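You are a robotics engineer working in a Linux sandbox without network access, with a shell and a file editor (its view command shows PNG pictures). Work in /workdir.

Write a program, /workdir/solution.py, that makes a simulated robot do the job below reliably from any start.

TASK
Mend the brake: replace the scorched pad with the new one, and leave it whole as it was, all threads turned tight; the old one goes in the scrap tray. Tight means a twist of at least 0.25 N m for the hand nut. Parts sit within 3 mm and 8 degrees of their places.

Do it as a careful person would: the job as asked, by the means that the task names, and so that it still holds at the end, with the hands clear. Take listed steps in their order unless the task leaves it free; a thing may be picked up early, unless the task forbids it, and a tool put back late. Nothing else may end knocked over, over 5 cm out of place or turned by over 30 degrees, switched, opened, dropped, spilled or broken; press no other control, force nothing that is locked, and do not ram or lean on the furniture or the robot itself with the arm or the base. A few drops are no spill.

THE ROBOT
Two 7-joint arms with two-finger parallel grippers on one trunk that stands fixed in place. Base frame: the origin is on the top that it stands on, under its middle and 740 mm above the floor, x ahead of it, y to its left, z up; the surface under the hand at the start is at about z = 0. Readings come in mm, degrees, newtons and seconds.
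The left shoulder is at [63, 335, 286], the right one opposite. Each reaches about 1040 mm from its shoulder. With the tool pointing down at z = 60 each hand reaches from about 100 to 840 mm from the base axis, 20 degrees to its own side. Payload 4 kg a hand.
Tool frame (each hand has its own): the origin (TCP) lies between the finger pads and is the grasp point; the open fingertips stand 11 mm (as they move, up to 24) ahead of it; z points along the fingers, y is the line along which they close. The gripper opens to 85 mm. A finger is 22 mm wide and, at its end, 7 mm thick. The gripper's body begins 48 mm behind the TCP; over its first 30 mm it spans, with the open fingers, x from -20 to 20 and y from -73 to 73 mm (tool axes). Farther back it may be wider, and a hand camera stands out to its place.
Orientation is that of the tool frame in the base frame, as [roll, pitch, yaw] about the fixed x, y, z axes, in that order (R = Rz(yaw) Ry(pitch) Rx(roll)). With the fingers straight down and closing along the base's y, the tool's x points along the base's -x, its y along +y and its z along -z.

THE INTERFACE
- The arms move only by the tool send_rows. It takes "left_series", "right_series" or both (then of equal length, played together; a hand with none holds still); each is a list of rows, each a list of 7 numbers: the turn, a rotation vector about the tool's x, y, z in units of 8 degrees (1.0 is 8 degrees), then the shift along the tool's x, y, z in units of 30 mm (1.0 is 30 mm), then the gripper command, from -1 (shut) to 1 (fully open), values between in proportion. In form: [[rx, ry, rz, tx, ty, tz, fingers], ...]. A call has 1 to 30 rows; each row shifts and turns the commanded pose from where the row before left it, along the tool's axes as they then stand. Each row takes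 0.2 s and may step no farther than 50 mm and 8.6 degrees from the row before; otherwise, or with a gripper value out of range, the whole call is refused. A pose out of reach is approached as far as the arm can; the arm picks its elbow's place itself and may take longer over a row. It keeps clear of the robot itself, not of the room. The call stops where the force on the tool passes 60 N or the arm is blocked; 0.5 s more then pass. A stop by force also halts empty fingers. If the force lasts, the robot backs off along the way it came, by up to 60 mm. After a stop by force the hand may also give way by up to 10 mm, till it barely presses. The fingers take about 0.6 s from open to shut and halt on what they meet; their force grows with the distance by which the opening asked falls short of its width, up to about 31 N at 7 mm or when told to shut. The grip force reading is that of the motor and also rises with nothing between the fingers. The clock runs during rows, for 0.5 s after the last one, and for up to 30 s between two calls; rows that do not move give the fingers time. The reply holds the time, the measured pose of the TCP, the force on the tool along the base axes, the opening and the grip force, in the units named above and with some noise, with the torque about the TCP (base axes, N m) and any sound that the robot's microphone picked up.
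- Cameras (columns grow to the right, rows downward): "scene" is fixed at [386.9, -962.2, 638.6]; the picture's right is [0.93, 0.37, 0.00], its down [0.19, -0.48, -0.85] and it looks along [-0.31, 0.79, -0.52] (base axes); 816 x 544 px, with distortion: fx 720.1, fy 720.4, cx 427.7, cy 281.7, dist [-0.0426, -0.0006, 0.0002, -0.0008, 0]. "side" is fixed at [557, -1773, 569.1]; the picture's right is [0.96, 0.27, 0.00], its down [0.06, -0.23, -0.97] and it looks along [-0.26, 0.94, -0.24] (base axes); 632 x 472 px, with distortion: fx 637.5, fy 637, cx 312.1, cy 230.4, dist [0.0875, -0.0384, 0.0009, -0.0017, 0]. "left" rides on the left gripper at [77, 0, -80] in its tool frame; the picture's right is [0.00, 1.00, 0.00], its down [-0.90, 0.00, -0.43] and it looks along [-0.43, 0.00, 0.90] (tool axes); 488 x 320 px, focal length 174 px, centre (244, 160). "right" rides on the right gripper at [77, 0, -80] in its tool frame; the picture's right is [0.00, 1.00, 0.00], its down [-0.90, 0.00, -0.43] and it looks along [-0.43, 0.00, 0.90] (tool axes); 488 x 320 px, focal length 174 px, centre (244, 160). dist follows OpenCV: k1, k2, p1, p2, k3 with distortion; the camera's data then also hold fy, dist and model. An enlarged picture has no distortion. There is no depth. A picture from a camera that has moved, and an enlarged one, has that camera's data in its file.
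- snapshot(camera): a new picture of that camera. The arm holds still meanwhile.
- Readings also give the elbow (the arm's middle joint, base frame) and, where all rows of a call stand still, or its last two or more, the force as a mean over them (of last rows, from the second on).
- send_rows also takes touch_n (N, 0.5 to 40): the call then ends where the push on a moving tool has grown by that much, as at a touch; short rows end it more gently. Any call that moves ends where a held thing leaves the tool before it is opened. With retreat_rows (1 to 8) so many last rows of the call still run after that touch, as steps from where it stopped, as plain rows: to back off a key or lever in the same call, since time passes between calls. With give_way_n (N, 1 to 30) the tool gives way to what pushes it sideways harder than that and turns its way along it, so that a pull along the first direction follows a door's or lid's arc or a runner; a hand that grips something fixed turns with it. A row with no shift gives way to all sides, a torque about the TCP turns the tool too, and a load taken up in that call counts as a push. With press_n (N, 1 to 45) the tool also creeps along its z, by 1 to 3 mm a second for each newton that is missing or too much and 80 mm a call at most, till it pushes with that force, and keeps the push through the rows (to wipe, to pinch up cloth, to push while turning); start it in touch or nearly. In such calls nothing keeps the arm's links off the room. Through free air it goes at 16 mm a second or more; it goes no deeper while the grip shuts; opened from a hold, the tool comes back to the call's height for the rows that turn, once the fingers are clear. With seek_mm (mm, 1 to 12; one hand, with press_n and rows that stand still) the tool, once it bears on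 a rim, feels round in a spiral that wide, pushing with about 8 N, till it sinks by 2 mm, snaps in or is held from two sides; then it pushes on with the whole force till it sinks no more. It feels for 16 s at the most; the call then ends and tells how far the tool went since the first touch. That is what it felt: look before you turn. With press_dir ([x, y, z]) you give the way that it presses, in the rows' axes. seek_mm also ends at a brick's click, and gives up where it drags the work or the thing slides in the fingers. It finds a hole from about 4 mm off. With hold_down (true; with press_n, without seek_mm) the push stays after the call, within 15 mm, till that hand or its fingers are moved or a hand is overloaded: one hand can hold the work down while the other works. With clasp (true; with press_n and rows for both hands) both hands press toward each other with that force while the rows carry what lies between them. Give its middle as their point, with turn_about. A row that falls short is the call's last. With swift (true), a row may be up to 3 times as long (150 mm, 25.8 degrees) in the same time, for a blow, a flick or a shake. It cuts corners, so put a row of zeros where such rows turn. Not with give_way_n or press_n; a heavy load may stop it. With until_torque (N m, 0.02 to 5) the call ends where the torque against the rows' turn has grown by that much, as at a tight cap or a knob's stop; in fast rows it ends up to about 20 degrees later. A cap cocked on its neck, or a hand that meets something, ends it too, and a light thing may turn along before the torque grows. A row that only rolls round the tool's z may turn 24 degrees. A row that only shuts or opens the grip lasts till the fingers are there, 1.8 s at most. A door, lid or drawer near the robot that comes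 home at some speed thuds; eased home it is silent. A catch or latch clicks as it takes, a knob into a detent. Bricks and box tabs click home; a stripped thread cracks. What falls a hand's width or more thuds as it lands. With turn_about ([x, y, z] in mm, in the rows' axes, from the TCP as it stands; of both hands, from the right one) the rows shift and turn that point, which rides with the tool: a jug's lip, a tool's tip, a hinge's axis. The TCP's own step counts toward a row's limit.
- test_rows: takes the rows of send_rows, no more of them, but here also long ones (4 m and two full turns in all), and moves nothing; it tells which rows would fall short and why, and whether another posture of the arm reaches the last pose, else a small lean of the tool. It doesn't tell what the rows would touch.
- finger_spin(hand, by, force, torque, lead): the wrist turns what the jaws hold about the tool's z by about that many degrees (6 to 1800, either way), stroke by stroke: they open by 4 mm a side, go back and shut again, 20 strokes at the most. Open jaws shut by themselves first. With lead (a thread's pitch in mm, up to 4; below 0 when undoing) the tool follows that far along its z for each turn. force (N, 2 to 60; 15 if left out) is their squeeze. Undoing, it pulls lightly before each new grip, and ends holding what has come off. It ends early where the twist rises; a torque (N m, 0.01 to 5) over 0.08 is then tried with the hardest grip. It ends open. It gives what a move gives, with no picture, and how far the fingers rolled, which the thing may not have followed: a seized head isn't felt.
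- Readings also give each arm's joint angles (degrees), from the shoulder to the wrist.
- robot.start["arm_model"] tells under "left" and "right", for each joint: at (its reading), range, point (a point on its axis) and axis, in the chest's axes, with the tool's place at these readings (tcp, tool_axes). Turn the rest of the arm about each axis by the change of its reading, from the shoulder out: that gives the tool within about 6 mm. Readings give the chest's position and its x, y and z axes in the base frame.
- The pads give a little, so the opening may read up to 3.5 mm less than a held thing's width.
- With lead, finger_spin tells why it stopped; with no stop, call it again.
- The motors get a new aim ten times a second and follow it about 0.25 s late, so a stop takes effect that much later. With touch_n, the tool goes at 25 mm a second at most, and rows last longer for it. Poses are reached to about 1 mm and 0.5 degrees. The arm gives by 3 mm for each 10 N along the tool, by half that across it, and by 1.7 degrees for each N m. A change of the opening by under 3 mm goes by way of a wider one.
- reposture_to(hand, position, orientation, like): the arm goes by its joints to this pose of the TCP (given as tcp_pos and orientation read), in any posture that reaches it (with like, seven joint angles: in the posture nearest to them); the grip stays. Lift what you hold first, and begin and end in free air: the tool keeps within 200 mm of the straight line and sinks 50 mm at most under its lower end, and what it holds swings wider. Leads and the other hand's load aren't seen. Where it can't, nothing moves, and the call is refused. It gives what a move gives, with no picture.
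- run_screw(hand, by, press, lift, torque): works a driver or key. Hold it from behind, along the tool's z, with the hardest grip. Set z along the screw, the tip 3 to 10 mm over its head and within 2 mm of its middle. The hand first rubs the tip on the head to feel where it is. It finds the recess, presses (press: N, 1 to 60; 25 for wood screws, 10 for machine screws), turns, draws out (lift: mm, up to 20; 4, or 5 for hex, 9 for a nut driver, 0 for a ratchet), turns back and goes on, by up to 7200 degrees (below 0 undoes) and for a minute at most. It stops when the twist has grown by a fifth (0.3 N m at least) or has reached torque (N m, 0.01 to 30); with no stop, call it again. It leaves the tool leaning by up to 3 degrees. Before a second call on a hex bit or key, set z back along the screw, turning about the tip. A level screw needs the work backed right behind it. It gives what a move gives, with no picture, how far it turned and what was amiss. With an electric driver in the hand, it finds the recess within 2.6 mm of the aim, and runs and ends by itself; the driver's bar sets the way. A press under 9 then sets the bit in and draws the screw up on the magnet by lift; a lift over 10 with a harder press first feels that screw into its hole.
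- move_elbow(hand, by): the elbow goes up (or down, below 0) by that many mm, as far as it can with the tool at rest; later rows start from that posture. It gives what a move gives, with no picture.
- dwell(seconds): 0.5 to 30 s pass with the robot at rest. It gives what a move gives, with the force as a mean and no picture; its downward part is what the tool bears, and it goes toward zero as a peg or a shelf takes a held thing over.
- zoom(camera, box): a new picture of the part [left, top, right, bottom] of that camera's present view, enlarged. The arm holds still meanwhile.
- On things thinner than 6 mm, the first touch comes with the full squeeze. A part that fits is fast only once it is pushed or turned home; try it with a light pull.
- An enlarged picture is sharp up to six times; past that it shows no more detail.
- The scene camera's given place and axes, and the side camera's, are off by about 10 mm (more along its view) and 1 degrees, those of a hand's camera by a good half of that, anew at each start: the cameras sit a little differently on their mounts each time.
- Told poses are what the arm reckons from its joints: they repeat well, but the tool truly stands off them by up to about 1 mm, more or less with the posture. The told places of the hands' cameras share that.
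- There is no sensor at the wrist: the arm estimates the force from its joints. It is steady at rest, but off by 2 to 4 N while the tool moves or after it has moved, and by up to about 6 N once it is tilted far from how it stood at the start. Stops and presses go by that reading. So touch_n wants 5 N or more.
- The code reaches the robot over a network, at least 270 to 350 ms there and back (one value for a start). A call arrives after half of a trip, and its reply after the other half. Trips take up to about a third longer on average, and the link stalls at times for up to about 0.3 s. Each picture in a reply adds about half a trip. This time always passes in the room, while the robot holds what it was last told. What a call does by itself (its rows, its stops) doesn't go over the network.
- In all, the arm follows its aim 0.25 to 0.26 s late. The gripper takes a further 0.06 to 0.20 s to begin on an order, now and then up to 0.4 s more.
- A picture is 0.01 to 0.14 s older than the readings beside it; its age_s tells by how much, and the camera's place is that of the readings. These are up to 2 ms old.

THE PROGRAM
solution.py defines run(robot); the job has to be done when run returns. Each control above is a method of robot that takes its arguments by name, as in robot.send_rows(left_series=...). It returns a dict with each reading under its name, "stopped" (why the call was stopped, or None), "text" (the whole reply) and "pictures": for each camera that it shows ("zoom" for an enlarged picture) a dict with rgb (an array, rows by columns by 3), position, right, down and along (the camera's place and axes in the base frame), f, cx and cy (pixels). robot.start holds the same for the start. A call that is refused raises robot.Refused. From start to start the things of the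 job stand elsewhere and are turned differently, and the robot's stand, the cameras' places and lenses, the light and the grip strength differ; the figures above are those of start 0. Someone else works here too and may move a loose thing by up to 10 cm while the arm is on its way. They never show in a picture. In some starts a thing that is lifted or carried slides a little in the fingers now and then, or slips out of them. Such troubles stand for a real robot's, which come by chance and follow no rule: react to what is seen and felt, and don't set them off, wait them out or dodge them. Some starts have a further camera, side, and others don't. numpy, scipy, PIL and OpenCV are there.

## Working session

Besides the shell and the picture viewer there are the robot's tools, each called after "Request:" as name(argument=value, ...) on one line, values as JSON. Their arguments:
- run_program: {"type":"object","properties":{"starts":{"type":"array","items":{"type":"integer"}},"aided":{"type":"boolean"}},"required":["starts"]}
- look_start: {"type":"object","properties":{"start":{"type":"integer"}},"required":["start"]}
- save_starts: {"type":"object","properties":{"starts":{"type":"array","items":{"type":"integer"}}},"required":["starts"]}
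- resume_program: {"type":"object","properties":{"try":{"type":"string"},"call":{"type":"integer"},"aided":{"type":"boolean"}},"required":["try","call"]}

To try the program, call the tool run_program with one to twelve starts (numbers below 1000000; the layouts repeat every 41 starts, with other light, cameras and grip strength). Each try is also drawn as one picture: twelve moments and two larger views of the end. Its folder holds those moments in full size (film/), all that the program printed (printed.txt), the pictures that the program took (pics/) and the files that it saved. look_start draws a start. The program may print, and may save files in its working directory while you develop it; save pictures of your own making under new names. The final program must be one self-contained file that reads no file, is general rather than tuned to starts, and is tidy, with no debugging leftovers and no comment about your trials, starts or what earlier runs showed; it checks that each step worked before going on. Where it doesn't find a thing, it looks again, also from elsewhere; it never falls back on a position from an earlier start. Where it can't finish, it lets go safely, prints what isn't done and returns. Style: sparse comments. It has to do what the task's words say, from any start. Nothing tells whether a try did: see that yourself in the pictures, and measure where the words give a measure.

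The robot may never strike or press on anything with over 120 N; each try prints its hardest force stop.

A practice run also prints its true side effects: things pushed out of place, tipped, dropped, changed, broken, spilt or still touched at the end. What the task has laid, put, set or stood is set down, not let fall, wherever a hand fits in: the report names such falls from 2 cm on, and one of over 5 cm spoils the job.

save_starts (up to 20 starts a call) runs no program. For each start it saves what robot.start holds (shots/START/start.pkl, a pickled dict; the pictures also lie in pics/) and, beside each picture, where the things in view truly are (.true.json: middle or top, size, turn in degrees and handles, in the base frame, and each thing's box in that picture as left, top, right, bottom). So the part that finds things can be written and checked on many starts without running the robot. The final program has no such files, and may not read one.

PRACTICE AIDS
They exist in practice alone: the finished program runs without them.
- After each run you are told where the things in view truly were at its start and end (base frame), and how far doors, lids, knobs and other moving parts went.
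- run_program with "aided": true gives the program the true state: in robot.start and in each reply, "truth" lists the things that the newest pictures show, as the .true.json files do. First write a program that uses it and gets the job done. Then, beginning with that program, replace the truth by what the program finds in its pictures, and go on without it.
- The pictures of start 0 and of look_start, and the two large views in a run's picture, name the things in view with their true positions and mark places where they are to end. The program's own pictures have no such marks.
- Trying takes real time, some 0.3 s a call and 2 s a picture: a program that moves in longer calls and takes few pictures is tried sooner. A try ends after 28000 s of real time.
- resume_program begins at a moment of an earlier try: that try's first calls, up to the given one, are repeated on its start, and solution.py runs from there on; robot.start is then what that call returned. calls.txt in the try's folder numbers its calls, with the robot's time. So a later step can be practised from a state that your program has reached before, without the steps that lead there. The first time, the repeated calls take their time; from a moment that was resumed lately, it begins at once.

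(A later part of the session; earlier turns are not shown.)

Request:
run_program(starts=[121,122,158,149,143,150,21,127,125,130,160,135], aided=true)

```text
start 121: the program ran to its end; ended at 505 s after 227 calls; force stops 0; side effects: none; picture: runs/019_start121/film.png
truly, at the start (base frame, mm): new pad middle [155.0, -29.0, 10.0], turned -119.0 degrees; pad middle [50.0, -106.0, 32.0], turned 90.0 degrees; pad middle [50.0, -194.0, 32.0], turned 90.0 degrees; pad middle [88.0, -172.0, 32.0], turned 90.0 degrees; pressure plate middle [50.0, -150.0, 52.0], turned 90.0 degrees; brake spring middle [50.0, -150.0, 73.0], turned 90.0 degrees; thrust collar middle [50.0, -150.0, 88.0], turned 90.0 degrees; hand nut middle [50.0, -150.0, 102.0], turned 90.0 degrees; scorched pad middle [88.0, -128.0, 32.0], turned 90.0 degrees; scrap tray top [155.0, 98.0, 4.0], turned -39.0 degrees
truly, at the end (base frame, mm): new pad middle [88.0, -128.0, 32.0], turned 155.0 degrees; pad middle [50.0, -106.0, 32.0], turned 90.0 degrees; pad middle [50.0, -194.0, 32.0], turned 90.0 degrees; pad middle [88.0, -172.0, 32.0], turned 90.0 degrees; pressure plate middle [50.0, -151.0, 52.0], turned 135.0 degrees; brake spring middle [51.0, -150.0, 73.0], turned 106.0 degrees; thrust collar middle [50.0, -150.0, 88.0], turned 90.0 degrees; hand nut middle [50.0, -150.0, 102.0], turned 53.0 degrees; scorched pad middle [154.0, 95.0, 14.0], turned 116.0 degrees; scrap tray top [155.0, 98.0, 4.0], turned -39.0 degrees; scrap tray middle [155.0, 98.0, 15.0], turned -39.0 degrees; leaflet middle [-182.0, -12.0, 133.0], turned 91.0 degrees
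[227] The brake is mended.

start 122: the program ran to its end; ended at 548 s after 252 calls; force stops 0; side effects: none; picture: runs/019_start122/film.png
truly, at the start (base frame, mm): new pad middle [339.0, -259.0, 10.0], turned 134.0 degrees; pad middle [173.0, -243.0, 32.0], turned -45.0 degrees; pad middle [184.0, -201.0, 32.0], turned -45.0 degrees; pad middle [110.0, -181.0, 32.0], turned -45.0 degrees; pad middle [99.0, -224.0, 32.0], turned -45.0 degrees; pressure plate middle [141.0, -212.0, 52.0], turned -45.0 degrees; brake spring middle [141.0, -212.0, 73.0], turned -45.0 degrees; thrust collar middle [141.0, -212.0, 88.0], turned -45.0 degrees; hand nut middle [141.0, -212.0, 102.0], turned -45.0 degrees; scorched pad middle [130.0, -255.0, 32.0], turned -45.0 degrees; scrap tray top [264.0, -490.0, 4.0], turned 48.0 degrees; scrap tray middle [264.0, -490.0, 15.0], turned 48.0 degrees; leaflet middle [240.0, 41.0, 133.0], turned -45.0 degrees
truly, at the end (base frame, mm): new pad middle [130.0, -255.0, 32.0], turned -126.0 degrees; pad middle [173.0, -243.0, 32.0], turned -45.0 degrees; pad middle [184.0, -201.0, 32.0], turned -45.0 degrees; pad middle [110.0, -181.0, 32.0], turned -45.0 degrees; pad middle [99.0, -223.0, 32.0], turned -45.0 degrees; pressure plate middle [141.0, -212.0, 52.0], turned -60.0 degrees; brake spring middle [142.0, -212.0, 73.0], turned -45.0 degrees; thrust collar middle [142.0, -212.0, 88.0], turned -45.0 degrees; hand nut middle [141.0, -212.0, 102.0], turned -27.0 degrees; scorched pad middle [265.0, -493.0, 14.0], turned -176.0 degrees; scrap tray top [264.0, -490.0, 4.0], turned 47.0 degrees; scrap tray middle [264.0, -490.0, 15.0], turned 47.0 degrees; leaflet middle [240.0, 41.0, 133.0], turned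 -45.0 degrees
[252] The brake is mended.

start 158: the program ran to its end; ended at 500 s after 305 calls; force stops 0; side effects: none; picture: runs/019_start158/film.png
truly, at the start (base frame, mm): new pad middle [61.0, 243.0, 10.0], turned -63.0 degrees; pad middle [181.0, 252.0, 32.0], turned -135.0 degrees; pad middle [223.0, 240.0, 32.0], turned -135.0 degrees; pressure plate middle [212.0, 283.0, 52.0], turned -135.0 degrees; brake spring middle [212.0, 283.0, 73.0], turned -135.0 degrees; thrust collar middle [212.0, 283.0, 88.0], turned -135.0 degrees; hand nut middle [212.0, 283.0, 102.0], turned -135.0 degrees; scorched pad middle [170.0, 294.0, 32.0], turned -135.0 degrees; scrap tray top [78.0, 122.0, 4.0], turned -147.0 degrees; leaflet middle [458.0, 211.0, 133.0], turned -122.0 degrees; scrap tray middle [78.0, 122.0, 15.0], turned -147.0 degrees
truly, at the end (base frame, mm): new pad middle [162.0, 175.0, 10.0], turned 25.0 degrees; pad middle [181.0, 251.0, 32.0], turned -135.0 degrees; pad middle [223.0, 240.0, 32.0], turned -135.0 degrees; pad middle [255.0, 272.0, 32.0], turned -135.0 degrees; pad middle [243.0, 314.0, 32.0], turned -135.0 degrees; pad middle [201.0, 325.0, 32.0], turned -135.0 degrees; pressure plate middle [171.0, 14.0, 11.0], turned -150.0 degrees; brake spring middle [191.0, -96.0, 10.0], turned -150.0 degrees; thrust collar middle [281.0, -47.0, 5.0], turned -120.0 degrees; hand nut middle [211.0, 114.0, 9.0], turned 66.0 degrees; scorched pad middle [82.0, 120.0, 14.0], turned -154.0 degrees; scrap tray top [78.0, 122.0, 4.0], turned -147.0 degrees; scrap tray middle [78.0, 122.0, 15.0], turned -147.0 degrees; leaflet middle [458.0, 211.0, 133.0], turned -122.0 degrees
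[161] Setback: the right arm finds no way there.
[181] Setback: the right arm finds no way there.
[201] Setback: the right arm finds no way there.
[221] Setback: the right arm finds no way there.
[241] Setback: the right arm finds no way there.
[261] Setback: the right arm finds no way there.
[281] Setback: the right arm finds no way there.
[301] Setback: the right arm finds no way there.
[301] Not done: put in the new pad; put in the pressure plate; put in the brake spring; put in the thrust collar; screw the hand nut tight; check the scrap tray; move the hand clear

start 149: the program ran to its end; ended at 563 s after 251 calls; force stops 0; side effects: none; picture: runs/019_start149/film.png
truly, at the start (base frame, mm): new pad middle [185.0, 152.0, 10.0], turned -165.0 degrees; pad middle [50.0, -106.0, 32.0], turned 90.0 degrees; pad middle [88.0, -172.0, 32.0], turned 90.0 degrees; pressure plate middle [50.0, -150.0, 52.0], turned 90.0 degrees; brake spring middle [50.0, -150.0, 73.0], turned 90.0 degrees; thrust collar middle [50.0, -150.0, 88.0], turned 90.0 degrees; hand nut middle [50.0, -150.0, 102.0], turned 90.0 degrees; scorched pad middle [88.0, -128.0, 32.0], turned 90.0 degrees; scrap tray top [194.0, -12.0, 4.0], turned -149.0 degrees
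truly, at the end (base frame, mm): new pad middle [88.0, -128.0, 32.0], turned 109.0 degrees; pad middle [50.0, -106.0, 32.0], turned 90.0 degrees; pad middle [88.0, -172.0, 32.0], turned 90.0 degrees; pressure plate middle [50.0, -150.0, 52.0], turned 105.0 degrees; brake spring middle [50.0, -150.0, 73.0], turned 75.0 degrees; thrust collar middle [50.0, -150.0, 88.0], turned 90.0 degrees; hand nut middle [50.0, -150.0, 102.0], turned -124.0 degrees; scorched pad middle [189.0, -10.0, 14.0], turned 161.0 degrees; scrap tray top [194.0, -12.0, 4.0], turned -149.0 degrees; scrap tray middle [194.0, -12.0, 15.0], turned -149.0 degrees
[251] The brake is mended.

start 143: the program ran to its end; ended at 498 s after 227 calls; force stops 0; side effects: none; picture: runs/019_start143/film.png
truly, at the start (base frame, mm): new pad middle [173.0, -124.0, 10.0], turned -169.0 degrees; pad middle [50.0, -106.0, 32.0], turned 90.0 degrees; pad middle [50.0, -194.0, 32.0], turned 90.0 degrees; pad middle [88.0, -172.0, 32.0], turned 90.0 degrees; pressure plate middle [50.0, -150.0, 52.0], turned 90.0 degrees; brake spring middle [50.0, -150.0, 73.0], turned 90.0 degrees; thrust collar middle [50.0, -150.0, 88.0], turned 90.0 degrees; hand nut middle [50.0, -150.0, 102.0], turned 90.0 degrees; scorched pad middle [88.0, -128.0, 32.0], turned 90.0 degrees; scrap tray top [156.0, 20.0, 4.0], turned -133.0 degrees
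truly, at the end (base frame, mm): new pad middle [88.0, -128.0, 32.0], turned 105.0 degrees; pad middle [50.0, -106.0, 32.0], turned 90.0 degrees; pad middle [50.0, -194.0, 32.0], turned 90.0 degrees; pad middle [88.0, -172.0, 32.0], turned 90.0 degrees; pressure plate middle [50.0, -150.0, 52.0], turned 89.0 degrees; brake spring middle [50.0, -150.0, 73.0], turned 90.0 degrees; thrust collar middle [50.0, -150.0, 88.0], turned 76.0 degrees; hand nut middle [50.0, -150.0, 102.0], turned 56.0 degrees; scorched pad middle [152.0, 20.0, 14.0], turned 176.0 degrees; scrap tray top [156.0, 20.0, 4.0], turned -133.0 degrees; scrap tray middle [156.0, 20.0, 15.0], turned -133.0 degrees; leaflet middle [-207.0, -150.0, 133.0], turned 87.0 degrees
[227] The brake is mended.

start 150: the program ran to its end; ended at 567 s after 254 calls; force stops 0; side effects: none; picture: runs/019_start150/film.png
truly, at the start (base frame, mm): new pad middle [215.0, -124.0, 10.0], turned -84.0 degrees; pad middle [117.0, -134.0, 32.0], turned -45.0 degrees; pad middle [75.0, -146.0, 32.0], turned -45.0 degrees; pad middle [64.0, -188.0, 32.0], turned -45.0 degrees; pressure plate middle [106.0, -177.0, 52.0], turned -45.0 degrees; brake spring middle [106.0, -177.0, 73.0], turned -45.0 degrees; thrust collar middle [106.0, -177.0, 88.0], turned -45.0 degrees; hand nut middle [106.0, -177.0, 102.0], turned -45.0 degrees; scrap tray top [254.0, -420.0, 4.0], turned -26.0 degrees; leaflet middle [385.0, -16.0, 133.0], turned -62.0 degrees; scrap tray middle [254.0, -420.0, 15.0], turned -26.0 degrees
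truly, at the end (base frame, mm): pad middle [137.0, -208.0, 32.0], turned -45.0 degrees; pad middle [118.0, -134.0, 32.0], turned -45.0 degrees; pad middle [75.0, -146.0, 32.0], turned -45.0 degrees; pad middle [63.0, -188.0, 32.0], turned -45.0 degrees; pressure plate middle [106.0, -176.0, 52.0], turned -60.0 degrees; brake spring middle [106.0, -176.0, 73.0], turned -37.0 degrees; thrust collar middle [106.0, -177.0, 88.0], turned -45.0 degrees; hand nut middle [106.0, -177.0, 102.0], turned 57.0 degrees; scorched pad middle [255.0, -418.0, 14.0], turned -42.0 degrees; scrap tray top [254.0, -420.0, 4.0], turned -26.0 degrees; scrap tray middle [254.0, -420.0, 15.0], turned -26.0 degrees; leaflet middle [385.0, -16.0, 133.0], turned -62.0 degrees
[192] Setback: the hand nut is not where it should be.
[254] The brake is mended.

start 21: the program ran to its end; ended at 748 s after 446 calls; force stops 1, the hardest at 60 N; side effects: none; picture: runs/019_start21/film.png
truly, at the start (base frame, mm): new pad middle [174.0, -279.0, 10.0], turned 152.0 degrees; pad middle [102.0, -173.0, 32.0], turned -45.0 degrees; pad middle [40.0, -110.0, 32.0], turned -45.0 degrees; pad middle [28.0, -153.0, 32.0], turned -45.0 degrees; pressure plate middle [71.0, -141.0, 52.0], turned -45.0 degrees; brake spring middle [71.0, -141.0, 73.0], turned -45.0 degrees; thrust collar middle [71.0, -141.0, 88.0], turned -45.0 degrees; hand nut middle [71.0, -141.0, 102.0], turned -45.0 degrees; scorched pad middle [59.0, -184.0, 32.0], turned -45.0 degrees; scrap tray top [325.0, -311.0, 4.0], turned -45.0 degrees; scrap tray middle [325.0, -311.0, 15.0], turned -45.0 degrees; leaflet middle [242.0, 40.0, 133.0], turned -44.0 degrees
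truly, at the end (base frame, mm): new pad middle [59.0, -184.0, 32.0], turned -93.0 degrees; pad middle [102.0, -173.0, 32.0], turned -45.0 degrees; pad middle [40.0, -110.0, 32.0], turned -45.0 degrees; pad middle [28.0, -153.0, 32.0], turned -45.0 degrees; pressure plate middle [71.0, -142.0, 53.0], turned -72.0 degrees; brake spring middle [71.0, -141.0, 73.0], turned -43.0 degrees; thrust collar middle [71.0, -141.0, 88.0], turned -114.0 degrees; hand nut middle [71.0, -141.0, 110.0], turned 4.0 degrees; scorched pad middle [329.0, -314.0, 14.0], turned 168.0 degrees; scrap tray top [325.0, -311.0, 4.0], turned -45.0 degrees; leaflet middle [291.0, 70.0, 133.0], turned -30.0 degrees; scrap tray middle [325.0, -311.0, 15.0], turned -45.0 degrees
[93] Setback: the thrust collar slipped out of the fingers.
[139] Setback: the scorched pad slipped out of the fingers.
[242] Setback: the left arm was stopped: stopped in row 10 (left hand): the arm was blocked (upper arm on something outside); the commanded pose is now the measured one.
[245] Setback: the left arm was stopped: stopped in row 3 (left hand): the force on the tool passed its limit at 60 N (the readings are from after the stop); the commanded pose is now the measured one.
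[249] Setback: the hand nut slipped out of the fingers.
[297] Setback: the hand nut does not come free.
[331] Setback: the left arm was stopped: stopped in row 2 (left hand): the arm was blocked (forearm on something outside); the commanded pose is now the measured one.
[387] Setback: the left arm was stopped: stopped in row 5 (left hand): the arm was blocked (upper arm on something outside); the commanded pose is now the measured one.
[396] Setback: the left arm was stopped: stopped in row 1 (left hand): the arm was blocked (upper arm on something outside); the commanded pose is now the measured one.
[444] Setback: the hand nut does not come free.
[444] Not done: screw the hand nut tight; check the scrap tray; move the hand clear

start 127: the program ran to its end; ended at 643 s after 274 calls; force stops 0; side effects: none; picture: runs/019_start127/film.png
truly, at the start (base frame, mm): new pad middle [368.0, -346.0, 10.0], turned 86.0 degrees; pad middle [243.0, -314.0, 32.0], turned -45.0 degrees; pad middle [255.0, -272.0, 32.0], turned -45.0 degrees; pressure plate middle [212.0, -283.0, 52.0], turned -45.0 degrees; brake spring middle [212.0, -283.0, 73.0], turned -45.0 degrees; thrust collar middle [212.0, -283.0, 88.0], turned -45.0 degrees; hand nut middle [212.0, -283.0, 102.0], turned -45.0 degrees; scorched pad middle [201.0, -325.0, 32.0], turned -45.0 degrees; scrap tray top [467.0, -453.0, 4.0], turned -45.0 degrees; scrap tray middle [467.0, -453.0, 15.0], turned -45.0 degrees; leaflet middle [381.0, -88.0, 133.0], turned -29.0 degrees
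truly, at the end (base frame, mm): new pad middle [201.0, -325.0, 32.0], turned 59.0 degrees; pad middle [243.0, -314.0, 32.0], turned -44.0 degrees; pad middle [255.0, -272.0, 32.0], turned -45.0 degrees; pad middle [223.0, -240.0, 32.0], turned -45.0 degrees; pad middle [181.0, -252.0, 32.0], turned -45.0 degrees; pad middle [170.0, -294.0, 32.0], turned -45.0 degrees; pressure plate middle [212.0, -283.0, 52.0], turned 76.0 degrees; brake spring middle [212.0, -283.0, 73.0], turned -24.0 degrees; thrust collar middle [212.0, -283.0, 88.0], turned -48.0 degrees; hand nut middle [212.0, -283.0, 102.0], turned -78.0 degrees; scorched pad middle [464.0, -455.0, 14.0], turned 11.0 degrees; scrap tray top [467.0, -453.0, 4.0], turned -45.0 degrees; leaflet middle [381.0, -88.0, 133.0], turned -29.0 degrees; scrap tray middle [467.0, -453.0, 15.0], turned -45.0 degrees
[138] Setback: the scrap tray does not stay put.
[274] The brake is mended.

start 125: the program ran to its end; ended at 586 s after 254 calls; force stops 0; side effects: none; picture: runs/019_start125/film.png
truly, at the start (base frame, mm): new pad middle [183.0, -79.0, 10.0], turned -158.0 degrees; pad middle [150.0, 6.0, 32.0], turned -90.0 degrees; pad middle [188.0, 28.0, 32.0], turned -90.0 degrees; pressure plate middle [150.0, 50.0, 52.0], turned -90.0 degrees; brake spring middle [150.0, 50.0, 73.0], turned -90.0 degrees; thrust collar middle [150.0, 50.0, 88.0], turned -90.0 degrees; hand nut middle [150.0, 50.0, 102.0], turned -90.0 degrees; scorched pad middle [112.0, 28.0, 32.0], turned -90.0 degrees; scrap tray top [210.0, -250.0, 4.0], turned -90.0 degrees; leaflet middle [476.0, -12.0, 133.0], turned -102.0 degrees; scrap tray middle [210.0, -250.0, 15.0], turned -90.0 degrees
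truly, at the end (base frame, mm): new pad middle [112.0, 28.0, 32.0], turned 168.0 degrees; pad middle [150.0, 6.0, 32.0], turned -90.0 degrees; pad middle [188.0, 28.0, 32.0], turned -90.0 degrees; pressure plate middle [150.0, 50.0, 52.0], turned 12.0 degrees; brake spring middle [150.0, 50.0, 73.0], turned -102.0 degrees; thrust collar middle [150.0, 50.0, 88.0], turned -87.0 degrees; hand nut middle [150.0, 50.0, 102.0], turned 46.0 degrees; scorched pad middle [212.0, -249.0, 14.0], turned -102.0 degrees; scrap tray top [210.0, -250.0, 4.0], turned -90.0 degrees; scrap tray middle [210.0, -250.0, 15.0], turned -90.0 degrees; leaflet middle [476.0, -12.0, 133.0], turned -102.0 degrees
[103] Setback: the brake spring does not come to rest there.
[158] Setback: the pressure plate slipped out of the fingers.
[254] The brake is mended.

start 130: the program ran to its end; ended at 672 s after 289 calls; force stops 0; side effects: none; picture: runs/019_start130/film.png
truly, at the start (base frame, mm): new pad middle [363.0, 327.0, 10.0], turned 89.0 degrees; pad middle [224.0, 240.0, 32.0], turned -135.0 degrees; pad middle [255.0, 271.0, 32.0], turned -135.0 degrees; pad middle [243.0, 314.0, 32.0], turned -135.0 degrees; pad middle [201.0, 325.0, 32.0], turned -135.0 degrees; pressure plate middle [212.0, 283.0, 52.0], turned -135.0 degrees; brake spring middle [212.0, 283.0, 73.0], turned -135.0 degrees; thrust collar middle [212.0, 283.0, 88.0], turned -135.0 degrees; hand nut middle [212.0, 283.0, 102.0], turned -135.0 degrees; scrap tray top [131.0, 120.0, 4.0], turned 85.0 degrees; leaflet middle [466.0, 93.0, 133.0], turned -148.0 degrees; scrap tray middle [131.0, 120.0, 15.0], turned 85.0 degrees
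truly, at the end (base frame, mm): new pad middle [170.0, 294.0, 32.0], turned 33.0 degrees; pad middle [255.0, 271.0, 32.0], turned -135.0 degrees; pad middle [243.0, 314.0, 32.0], turned -135.0 degrees; pad middle [201.0, 325.0, 32.0], turned -138.0 degrees; pressure plate middle [212.0, 283.0, 52.0], turned -174.0 degrees; brake spring middle [213.0, 283.0, 73.0], turned -136.0 degrees; thrust collar middle [212.0, 283.0, 88.0], turned -135.0 degrees; hand nut middle [212.0, 283.0, 102.0], turned 138.0 degrees; scorched pad middle [132.0, 118.0, 14.0], turned -154.0 degrees; scrap tray top [131.0, 120.0, 4.0], turned 85.0 degrees; scrap tray middle [131.0, 120.0, 15.0], turned 85.0 degrees; leaflet middle [467.0, 91.0, 133.0], turned -148.0 degrees
[108] Setback: the pressure plate slipped out of the fingers.
[213] Setback: the hand nut is not where it should be.
[234] Setback: the hand nut slipped out of the fingers.
[289] The brake is mended.

start 160: the program ran to its end; ended at 569 s after 250 calls; force stops 0; side effects: none; picture: runs/019_start160/film.png
truly, at the start (base frame, mm): new pad middle [197.0, -452.0, 10.0], turned -92.0 degrees; pad middle [243.0, -314.0, 32.0], turned -45.0 degrees; pad middle [170.0, -294.0, 32.0], turned -45.0 degrees; pressure plate middle [212.0, -283.0, 52.0], turned -45.0 degrees; brake spring middle [212.0, -283.0, 73.0], turned -45.0 degrees; thrust collar middle [212.0, -283.0, 88.0], turned -45.0 degrees; hand nut middle [212.0, -283.0, 102.0], turned -45.0 degrees; scorched pad middle [201.0, -325.0, 32.0], turned -45.0 degrees; scrap tray top [372.0, -393.0, 4.0], turned 129.0 degrees; leaflet middle [406.0, -69.0, 133.0], turned -56.0 degrees; scrap tray middle [372.0, -393.0, 15.0],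 turned 129.0 degrees
truly, at the end (base frame, mm): new pad middle [201.0, -325.0, 32.0], turned -97.0 degrees; pad middle [243.0, -314.0, 32.0], turned -45.0 degrees; pad middle [169.0, -294.0, 32.0], turned -47.0 degrees; pressure plate middle [212.0, -283.0, 52.0], turned -63.0 degrees; brake spring middle [213.0, -283.0, 73.0], turned 95.0 degrees; thrust collar middle [212.0, -283.0, 88.0], turned -48.0 degrees; hand nut middle [212.0, -283.0, 102.0], turned 94.0 degrees; scorched pad middle [370.0, -396.0, 14.0], turned -26.0 degrees; scrap tray top [372.0, -393.0, 4.0], turned 129.0 degrees; scrap tray middle [372.0, -393.0, 15.0], turned 129.0 degrees; leaflet middle [406.0, -69.0, 133.0], turned -56.0 degrees
[250] The brake is mended.

start 135: the program ran to its end; ended at 598 s after 300 calls; force stops 0; side effects: none; picture: runs/019_start135/film.png
truly, at the start (base frame, mm): new pad middle [227.0, 22.0, 10.0], turned -146.0 degrees; pad middle [150.0, 106.0, 32.0], turned -90.0 degrees; pad middle [188.0, 128.0, 32.0], turned -90.0 degrees; pad middle [188.0, 172.0, 32.0], turned -90.0 degrees; pad middle [150.0, 194.0, 32.0], turned -90.0 degrees; pad middle [112.0, 172.0, 32.0], turned -90.0 degrees; pressure plate middle [150.0, 150.0, 52.0], turned -90.0 degrees; brake spring middle [150.0, 150.0, 73.0], turned -90.0 degrees; thrust collar middle [150.0, 150.0, 88.0], turned -90.0 degrees; hand nut middle [150.0, 150.0, 102.0], turned -90.0 degrees; scorched pad middle [112.0, 128.0, 32.0], turned -90.0 degrees; scrap tray top [210.0, -150.0, 4.0], turned -90.0 degrees; leaflet middle [476.0, 195.0, 133.0], turned -77.0 degrees; scrap tray middle [210.0, -150.0, 15.0], turned -90.0 degrees
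truly, at the end (base frame, mm): new pad middle [227.0, 22.0, 10.0], turned -146.0 degrees; pad middle [150.0, 106.0, 32.0], turned -90.0 degrees; pad middle [188.0, 128.0, 32.0], turned -90.0 degrees; pad middle [150.0, 194.0, 32.0], turned -90.0 degrees; pad middle [112.0, 172.0, 32.0], turned -90.0 degrees; pressure plate middle [150.0, 150.0, 53.0], turned -90.0 degrees; brake spring middle [150.0, 150.0, 73.0], turned -90.0 degrees; thrust collar middle [50.0, 284.0, 5.0], turned -150.0 degrees; hand nut middle [291.0, 149.0, 9.0], turned 74.0 degrees; scorched pad middle [112.0, 128.0, 32.0], turned -90.0 degrees; scrap tray top [210.0, -150.0, 4.0], turned -90.0 degrees
[89] Setback: the thrust collar slipped out of the fingers.
[119] Setback: the thrust collar is not to be found.
[150] Setback: the thrust collar is not to be found.
[179] Setback: the thrust collar is not to be found.
[209] Setback: the thrust collar is not to be found.
[238] Setback: the thrust collar is not to be found.
[268] Setback: the thrust collar is not to be found.
[298] Setback: the thrust collar is not to be found.
[298] Not done: ke off the thrust collar; take off the brake spring; take off the pressure plate; pick out the scorched pad; put it in the scrap tray; put in the new pad; put in the pressure plate; put in the brake spring; put in the thrust collar; screw the hand nut tight; check the scrap tray; move the hand clear
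```

```bash
cd /workdir/dev && ./L 019_start21 0 500 260 | grep -E "INJECT|room|MOVED" ; ./L 019_start21 225 300 200 | grep -v "test:" | cut -c1-200 | head -70
```

```text
[25 33] room [ 71.1 -141. -44.9] leaflet [243. 42.5 -43.9] reach [587.8 370.8 493.3 234.5]
[34 60] STEP make_room
[87 208] INJECT ['thrust collar', 1, 1, 16]
[133 296] INJECT ['scorched pad', 1, 2, 24]
[242 508] MOVED leaflet [242.0, 40.0, 133.0] [291.0, 70.0, 133.0] last seen 241
[225 478] send l 25 [70.5, -141.5, 142.6] [-179.9 0. 30.1] F [0.1, -0.3, -2.4] w 38.10 
[226 481] send l 11 {'touch_n': 9} [70.7, -141.1, 107.1] [-179.9 0.1 29.9] F [1.1, -0.7, -1.4] w 38.10 ["stopped in row 11 (left hand): touch
[226 481] felt 101.10 6.00 thrust collar [ 70.5 -141.1 88. ]
[227 482] send l 1 [70.7, -141.1, 107.1] [-179.9 0.1 29.9] F [0.6, -0.1, -1.4] w 54.40 
[228 484] send l 3 [71.0, -141.4, 143.4] [180. 0.1 30. ] F [1.4, 0.8, 1.2] w 54.40 
[229 484] shifted thrust collar [ 70.6 -141.3 88. ] 12.00 -> [ 70.7 -140.9 88. ] tilt 0/0 met 0.66 1.00 true ([71.0, -141.0, 88.0], 0, -114.0)
[229 484] STEP tighten
[230 486] move l 0 {'by': 300} [70.8, -141.2, 142.9] [-179.9 0.1 29.9] F [-0.1, -0.9, -0.5] w 54.40 ['left hand out of reach, approached as far as the arm can: row 1']
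[232 489] send l 7 [-41.2, -232.1, 63.3] [-179.8 0.1 14.9] F [-0.3, 0.3, -0.9] w 57.10 
[233 489] shifted hand nut [ -40.7 -232.4 9. ] 12.00 -> [ -40.8 -232. 9. ] tilt 0/0 met 0.64 1.00 true ([-40.0, -232.0, 9.0], 0, 145.0)
[234 491] send l 1 [-40.9, -232.1, 63.7] [-179.9 0.2 14.9] F [0.1, 0.6, -1.5] w 57.10 
[235 494] send l 10 {'touch_n': 8.0} [-40.5, -232.4, 25.3] [-179.9 0.2 14.9] F [2.3, 0.0, -0.4] w 57.10 
[235 494] felt 25.17 0.13 None None
[236 496] send l 1 [-40.5, -232.3, 25.4] [-179.9 0.2 14.9] F [1.4, 0.3, -0.9] w 41.10 
[236 496] HOLD left hand nut [-0.1 -0. 16.4] -0.00 41.10
[237 498] send l 8 {'touch_n': 22} [-40.5, -232.2, 63.1] [-179.9 0.2 14.9] F [-0.4, 1.1, 0.7] w 41.10 
[238 500] move l 0 {'by': 300} [-40.5, -232.0, 63.0] [-179.9 0.2 14.9] F [-1.4, -1.8, -1.0] w 41.10 ['left hand out of reach, approached as far as the arm can: row 1']
[240 503] send l 7 [70.9, -141.1, 143.9] [179.8 0.1 1.2] F [0.5, -1.0, -0.6] w 41.10 
[241 505] send l 6 {'touch_n': 9} [70.5, -141.4, 127.2] [-180. 0.1 1.2] F [-0.5, -0.2, -0.2] w 41.10 ["stopped in row 6 (left hand): touch
[241 505] felt 121.40 5.80 hand nut [ 70.4 -141.4 110.8]
[242 508] MOVED leaflet [242.0, 40.0, 133.0] [291.0, 70.0, 133.0] last seen 241
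[242 508] send l 11 [71.0, -141.1, 126.7] [-179.8 -0.2 -125.9] F [0.7, 0.3, -0.1] w 40.80 ['left hand out of reach, approached as far as the arm can: row 10 (row 10: joint 6, 7 at its end (1 is at the
[242 508] PRINT Setback: the left arm was stopped: stopped in row 10 (left hand): the arm was blocked (upper arm on something outside); 
[243 511] move l 0 {'by': 300} [71.0, -141.1, 126.7] [-179.8 -0.2 -125.9] F [-0.7, 0.3, 0.1] w 40.80 ['left hand out of reach, approached as far as the arm can: row 1', 'stops so far: 1']
[245 513] send l 16 [72.1, -139.8, 132.7] [ 179.9 0.1 -125.7] F [0.5, 1.8, 1.1] w 40.80 ['stops so far: 2, the hardest at 60 N', 'stopped in row 3 (left hand): the force on the tool passed its limit a
[245 513] PRINT Setback: the left arm was stopped: stopped in row 3 (left hand): the force on the tool passed its limit at 60 N (the readings are from after the stop); 
[246 515] move l 0 {'by': 300} [72.1, -139.8, 132.7] [ 179.9 0.1 -125.7] F [-0.3, 1.3, 0.5] w 40.80 ['left hand out of reach, approached as far as the arm can: row 1', 'stops so far: 2, the hardest at
[248 517] send l 16 [72.8, -141.1, 175.6] [ 179.2 -0.5 -125.3] F [-1.3, 0.8, -0.6] w 0.00 ['stops so far: 2, the hardest at 60 N', 'stopped in row 3 (left hand): the held thing left the tool; 
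[248 517] DROP hand nut [ 72.6 -141. 159.2]
[249 518] send l 1 [73.5, -140.6, 175.8] [ 179.3 -0.5 -125.8] F [-0.6, -0.2, -0.2] w 57.10 ['stops so far: 2, the hardest at 60 N']
[249 518] PRINT Setback: the hand nut slipped out of the fingers.
[250 520] move l 0 {'by': 300} [73.5, -140.6, 175.7] [ 179.3 -0.5 -125.8] F [0.5, 0.2, -0.4] w 56.80 ['left hand out of reach, approached as far as the arm can: row 1', 'stops so far: 2, the hardest a
[252 524] send l 9 [231.5, -181.1, 299.9] [-179.8 0.3 -89.7] F [1.2, -0.1, -0.6] w 56.80 ['stops so far: 2, the hardest at 60 N']
[253 524] vote 1 [array([ 12., -102.]), array([72., 6.])]
[254 526] move l 0 {'by': 300} [231.4, -181.1, 300.1] [-179.8 0.3 -89.7] F [0.7, 1.6, -1.8] w 56.80 ['left hand out of reach, approached as far as the arm can: row 1', 'stops so far: 2, the hardest at
[256 530] send l 8 [92.4, -102.8, 189.4] [ 180. 0.1 -119.5] F [-0.3, -0.4, -1.2] w 56.80 ['stops so far: 2, the hardest at 60 N']
[258 532] move l 0 {'by': 300} [92.3, -102.9, 189.3] [ 180. 0.2 -119.5] F [-0.4, -0.9, 1.1] w 57.10 ['left hand out of reach, approached as far as the arm can: row 1', 'stops so far: 2, the hardest at
[286 551] send l 13 [92.2, 17.4, 190.0] [-179.9 -0.1 -29.7] F [0.0, 0.5, -0.8] w 56.80 ['stops so far: 2, the hardest at 60 N']
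[287 551] tumbled hand nut 8168 -> 6 [ 70.8 -141.6 111.8] tilt 0/0 [ 71.1 -141.6 112.4] tilt 0/0 met 0.81 1.00 0.65 0.99 0.79 1.00 0.62 0.99 true ([71.0, -141.0, 110.0], 0, 3.0)
[288 558] move l 0 {'by': 300} [92.0, 17.3, 190.0] [-179.9 -0.1 -29.9] F [-1.1, 0.3, -1.1] w 57.10 ['left hand out of reach, approached as far as the arm can: row 1', 'stops so far: 2, the hardest at 
[290 560] send l 7 [71.3, -142.5, 143.7] [-179.7 0.1 -45. ] F [0.9, 0.9, 0.1] w 56.80 ['stops so far: 2, the hardest at 60 N']
[291 560] shifted hand nut [ 70.8 -141.6 111.8] 12.00 -> [ 70.7 -141.5 111.8] tilt 0/0 met 0.65 0.99 true ([71.0, -141.0, 110.0], 0, 3.0)
[292 562] send l 1 [71.5, -142.3, 144.1] [-179.7 0. -44.9] F [-0.7, -0.5, -0.7] w 57.10 ['stops so far: 2, the hardest at 60 N']
[293 564] send l 5 {'touch_n': 8.0} [71.2, -141.6, 128.0] [-179.7 0. -44.9] F [0.5, 1.2, -1.1] w 56.80 ['stops so far: 2, the hardest at 60 N']
[293 564] felt 127.99 0.01 None None
[294 566] send l 1 [71.1, -141.6, 128.3] [-179.8 0. -45. ] F [0.1, 1.4, -0.6] w 41.10 ['stops so far: 2, the hardest at 60 N']
[294 566] HOLD left hand nut [-0.4 0. 16.5] -0.00 41.10
[295 568] send l 4 {'touch_n': 22} [71.1, -141.6, 128.3] [-179.8 0. -45. ] F [0.9, 2.8, -0.6] w 41.10 ['stops so far: 2, the hardest at 60 N', "stopped in row 4 (left hand): touch
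[296 569] send l 1 [71.0, -141.6, 128.3] [-179.8 0. -45. ] F [-1.1, 1.9, -0.7] w 57.10 ['stops so far: 2, the hardest at 60 N']
[297 570] send l 2 [71.2, -141.6, 145.1] [-179.8 0. -45. ] F [0.1, 0.5, 0.1] w 57.10 ['stops so far: 2, the hardest at 60 N']
[297 570] PRINT Setback: the hand nut does not come free.
[298 572] move l 0 {'by': 300} [71.1, -141.6, 144.1] [-179.8 0. -45. ] F [-0.7, 0.9, -1.4] w 57.10 ['left hand out of reach, approached as far as the arm can: row 1', 'stops so far: 2, the hardest at 
[300 575] send l 10 [230.3, -20.0, 300.4] [179.9 -0.1 -59.8] F [-0.8, 0.1, -3.7] w 57.10 ['stops so far: 2, the hardest at 60 N']
```

```bash
cd /workdir/dev && ./L 019_start158 118 166 230 | grep -v "touch_n" | awk '/test:/{c++; if(c>7)next}1' | sed -E 's/row ([0-9]+), [0-9, ]*, ([0-9]+) \(/row \1..\2 (/' | cut -c1-190; echo; ./L 019_start135 82 122 200 | grep -v "test:"
```

```text
[118 276] send r 20 [169.6, 293.8, 95.6] [-179.8 0.2 -9.1] F [0.2, -2.1, 0.8] w 39.70 
[119 278] felt 56.13 2.07 None None
[120 280] send r 1 [170.1, 293.7, 58.0] [-179.8 0.2 -9.1] F [1.6, 0.5, 0.1] w 27.50 
[120 280] HOLD right scorched pad [-1.7 -0. 26. ] 0.00 27.50
[123 285] send r 7 [83.1, 119.7, 109.6] [-179.8 -0.1 -28.2] F [0.5, -0.7, -1.6] w 27.50 
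[124 285] vote 1 [array([ 90., 120.]), array([24., 84.])]
[124 285] align [ 77.5 122.4 33.3] 0.76
[126 287] send r 2 [83.6, 119.5, 109.0] [180. -0.1 -28.2] F [0.9, -1.1, -1.9] w 27.50 
[127 287] vote 1 [array([ 90., 120.]), array([24., 84.])]
[127 287] align [ 77.4 122.4 33.3] 0.76
[129 290] send r 2 [81.8, 119.9, 107.8] [180. -0.2 -28.2] F [2.1, -0.6, -0.8] w 27.50 
[130 290] vote 1 [array([ 90., 120.]), array([24., 84.])]
[130 290] align [ 77.6 122.5 33.3] 0.78
[131 295] felt 30.01 9.69 scorched pad [ 80.6 120.8 13.7]
[132 297] send r 1 [81.9, 120.0, 39.6] [180. -0.1 -28.2] F [-0.2, -1.3, 0.6] w 39.00 
[133 298] send r 5 [81.1, 120.1, 108.5] [-179.9 -0.1 -28.2] F [2.3, -1.7, -2.7] w 39.00 
[134 298] shifted scorched pad [ 80.6 120.8 14. ] 20 -> [ 80.9 120.6 14. ] tilt 0/0 met 0.76 1.00 true ([82.0, 120.0, 14.0], 0, -154.0)
[134 298] STEP put_in new pad
[136 301] send r 6 [63.8, 235.3, 71.8] [179.9 18.2 -58.3] F [0.1, -1.0, -1.1] w 39.00 
[137 301] shifted new pad [ 60.6 243.5 10. ] 12.00 -> [ 60.2 244. 10. ] tilt 0/0 met 0.63 0.99 true ([61.0, 243.0, 10.0], 0, -63.0)
[138 303] send r 1 [62.9, 236.1, 71.6] [180. 18.1 -58.2] F [-0.7, -1.5, -1.6] w 39.00 
[139 306] felt 32.95 -0.15 None None
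[140 307] send r 1 [63.3, 235.8, 33.0] [180. 18.1 -58.2] F [0.7, -0.4, -1.2] w 28.20 
[140 307] HOLD right new pad [-1.1 -0. 24.6] -18.00 28.20
[143 316] send r 15 [169.9, 179.7, 71.9] [-179.9 18.2 31.5] F [0.2, -1.1, -0.5] w 28.20 
[144 319] felt 23.02 9.98 new pad [161.8 175.1 10. ]
[145 320] send r 1 [169.2, 179.6, 32.9] [180. 18.2 31.4] F [1.1, -0.3, 0.5] w 39.70 
[146 322] send r 3 [168.6, 179.4, 71.6] [-179.9 18.1 31.4] F [2.0, -2.7, -3.5] w 39.70 
[147 322] shifted new pad [161.8 175.1 10. ] 20 -> [162. 175.5 10. ] tilt 0/0 met 0.68 1.00 true ([163.0, 175.0, 10.0], 0, 27.0)
[149 324] send r 4 [162.9, 175.8, 72.1] [-179.7 0.2 31.5] F [1.4, 0.0, -0.2] w 39.70 
[150 324] shifted new pad [162. 175.5 10. ] 12.00 -> [161.9 175.4 10. ] tilt 0/0 met 0.70 1.00 true ([163.0, 175.0, 10.0], 0, 27.0)
[151 326] send r 1 [161.4, 175.7, 72.0] [-179.8 0.1 31.6] F [1.8, -0.7, -0.8] w 39.70 
[152 328] felt 34.13 -0.53 None None
[153 330] send r 1 [161.8, 175.8, 33.7] [-179.8 0.1 31.6] F [0.7, -0.3, 0.4] w 28.20 
[153 330] HOLD right new pad [-0.1 0. 23.7] 0.00 28.20
[155 332] test: right hand would fall short: row 7 (row 7: the arm would meet the robot's body; short by 5.0 mm and 2.0 degrees; no clear posture reaches the last pose from here; it does
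[156 332] test: right hand would fall short: row 14 (row 14: the arm would meet the robot's body; short by 7.0 mm and 0.0 degrees; no clear posture reaches the last pose from here; it do
[157 332] test: right hand would fall short: row 15 (row 15: the arm would meet the robot's body; short by 7.0 mm and 0.0 degrees; no clear posture reaches the last pose from here; it do
[158 332] test: right hand would fall short: row 15 (row 15: the arm would meet the robot's body; short by 7.0 mm and 0.0 degrees; no clear posture reaches the last pose from here; it do
[159 332] test: right hand would fall short: row 16 (row 16: the arm would meet the robot's body; short by 5.0 mm and 0.0 degrees; no clear posture reaches the last pose from here; it do
[160 332] test: right hand would fall short: row 17 (row 17: the arm would meet the robot's body; short by 6.0 mm and 0.0 degrees; no clear posture reaches the last pose from here; it do
[161 332] test: right hand would fall short: row 17 (row 17: the arm would meet the robot's body; short by 6.0 mm and 0.0 degrees; no clear posture reaches the last pose from here; it do
[161 332] PRINT Setback: the right arm finds no way there.
[163 338] send r 2 [161.6, 174.4, 71.9] [-179.8 0.1 31.6] F [1.3, -1.1, -2.0] w 28.20 
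[164 342] felt 23.70 10.10 new pad [161. 174.5 10.1]
[165 343] send r 1 [161.2, 174.5, 33.7] [-179.8 0.2 31.6] F [1.2, 0.0, -0.7] w 39.00 
[166 344] send r 3 [161.2, 174.0, 72.2] [-179.8 0.1 31.6] F [0.1, 0.4, -1.2] w 39.00 

[83 190] send r 7 [149.5, 149.7, 143.7] [180. 0.1 164.9] F [0.0, -0.6, 0.5] w 54.00 
[84 193] send r 10 {'touch_n': 8.0} [150.0, 149.7, 107.9] [-180. -0.1 164.8] F [-1.1, 0.3, 0.3] w 54.00 
[84 193] felt 107.57 0.33 None None
[85 195] send r 1 [150.1, 149.6, 108.2] [-180. 0. 164.7] F [-1.2, -0.1, 0.2] w 38.50 
[85 195] HOLD right thrust collar [ 0.3 0. 20.2] 0.00 38.50
[86 197] send r 8 {'touch_n': 22} [149.9, 149.9, 144.4] [-180. -0.1 164.8] F [0.1, -0.6, -1.4] w 38.50 
[88 200] send r 7 [8.9, 150.2, 129.8] [-179.9 0.3 179.9] F [-0.8, -1.0, -1.0] w 0.00 ['stopped in row 6 (right hand): the held thing left the tool; 
[88 200] DROP thrust collar [ 8.7 150.2 109.6]
[89 201] MOVED thrust collar [49.0, 287.0, 14.0] [50.0, 284.0, 5.0] last seen 88
[89 201] send r 1 [9.2, 150.3, 130.3] [-179.9 0.2 179.9] F [-1.0, -1.0, -1.6] w 53.60 
[89 201] PRINT Setback: the thrust collar slipped out of the fingers.
[91 204] send r 7 [-31.5, 150.2, 299.4] [-179.9 0.3 179.9] F [-0.5, -1.2, -0.8] w 53.60 
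[92 204] vote 1 [array([ 48., 282.]), array([-114., 432.])]
[94 207] send r 7 [47.9, 162.4, 190.2] [-179.9 0.2 150.2] F [-0.5, -0.2, -1.4] w 53.60 
[97 212] send r 17 [87.9, 121.7, 189.6] [180. 0. 29.8] F [-0.8, -0.6, -0.5] w 53.60 
[98 212] tumbled thrust collar 3343 -> 0 met 0.48 0.57 0.48 0.60 0.36 0.64 0.28 0.53 true ([50.0, 284.0, 5.0], 180, -150.0)
[100 221] send r 23 [-74.3, 312.5, 190.1] [-179.9 0.1 150.1] F [-0.3, 0.0, 0.4] w 53.60 
[106 228] send r 20 [-73.9, 311.7, 250.3] [179.8 0.1 59.9] F [-0.8, -1.2, 0.4] w 53.60 
[107 228] tumbled thrust collar 4805 -> 0 met 0.56 0.45 0.12 0.31 0.45 0.40 0.20 0.38 true ([50.0, 284.0, 5.0], 180, -150.0)
[109 236] send r 12 [47.9, 110.6, 190.0] [-179.9 0.1 60.2] F [0.1, -1.1, 0.8] w 53.60 
[112 243] send r 24 [88.3, 30.0, 190.2] [ 179.9 -0.1 -150. ] F [-1.1, -0.6, 1.8] w 53.60 
[113 243] tumbled thrust collar 5287 -> 0 met 0.14 0.06 0.06 0.02 0.11 0.04 0.06 0.01 true ([50.0, 284.0, 5.0], 180, -150.0)
[115 248] send r 6 [149.8, -50.6, 250.5] [179.9 -0.1 179.9] F [-1.3, -0.4, -0.5] w 53.60 
[118 254] send r 21 [269.5, -9.9, 250.2] [-179.9 0.1 30.2] F [-1.2, 0.1, 0.7] w 53.60 
[119 254] tumbled thrust collar 10030 -> 0 met 0.43 0.71 0.41 0.60 0.48 0.68 0.38 0.57 true ([50.0, 284.0, 5.0], 180, -150.0)
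[119 254] PRINT Setback: the thrust collar is not to be found.
```

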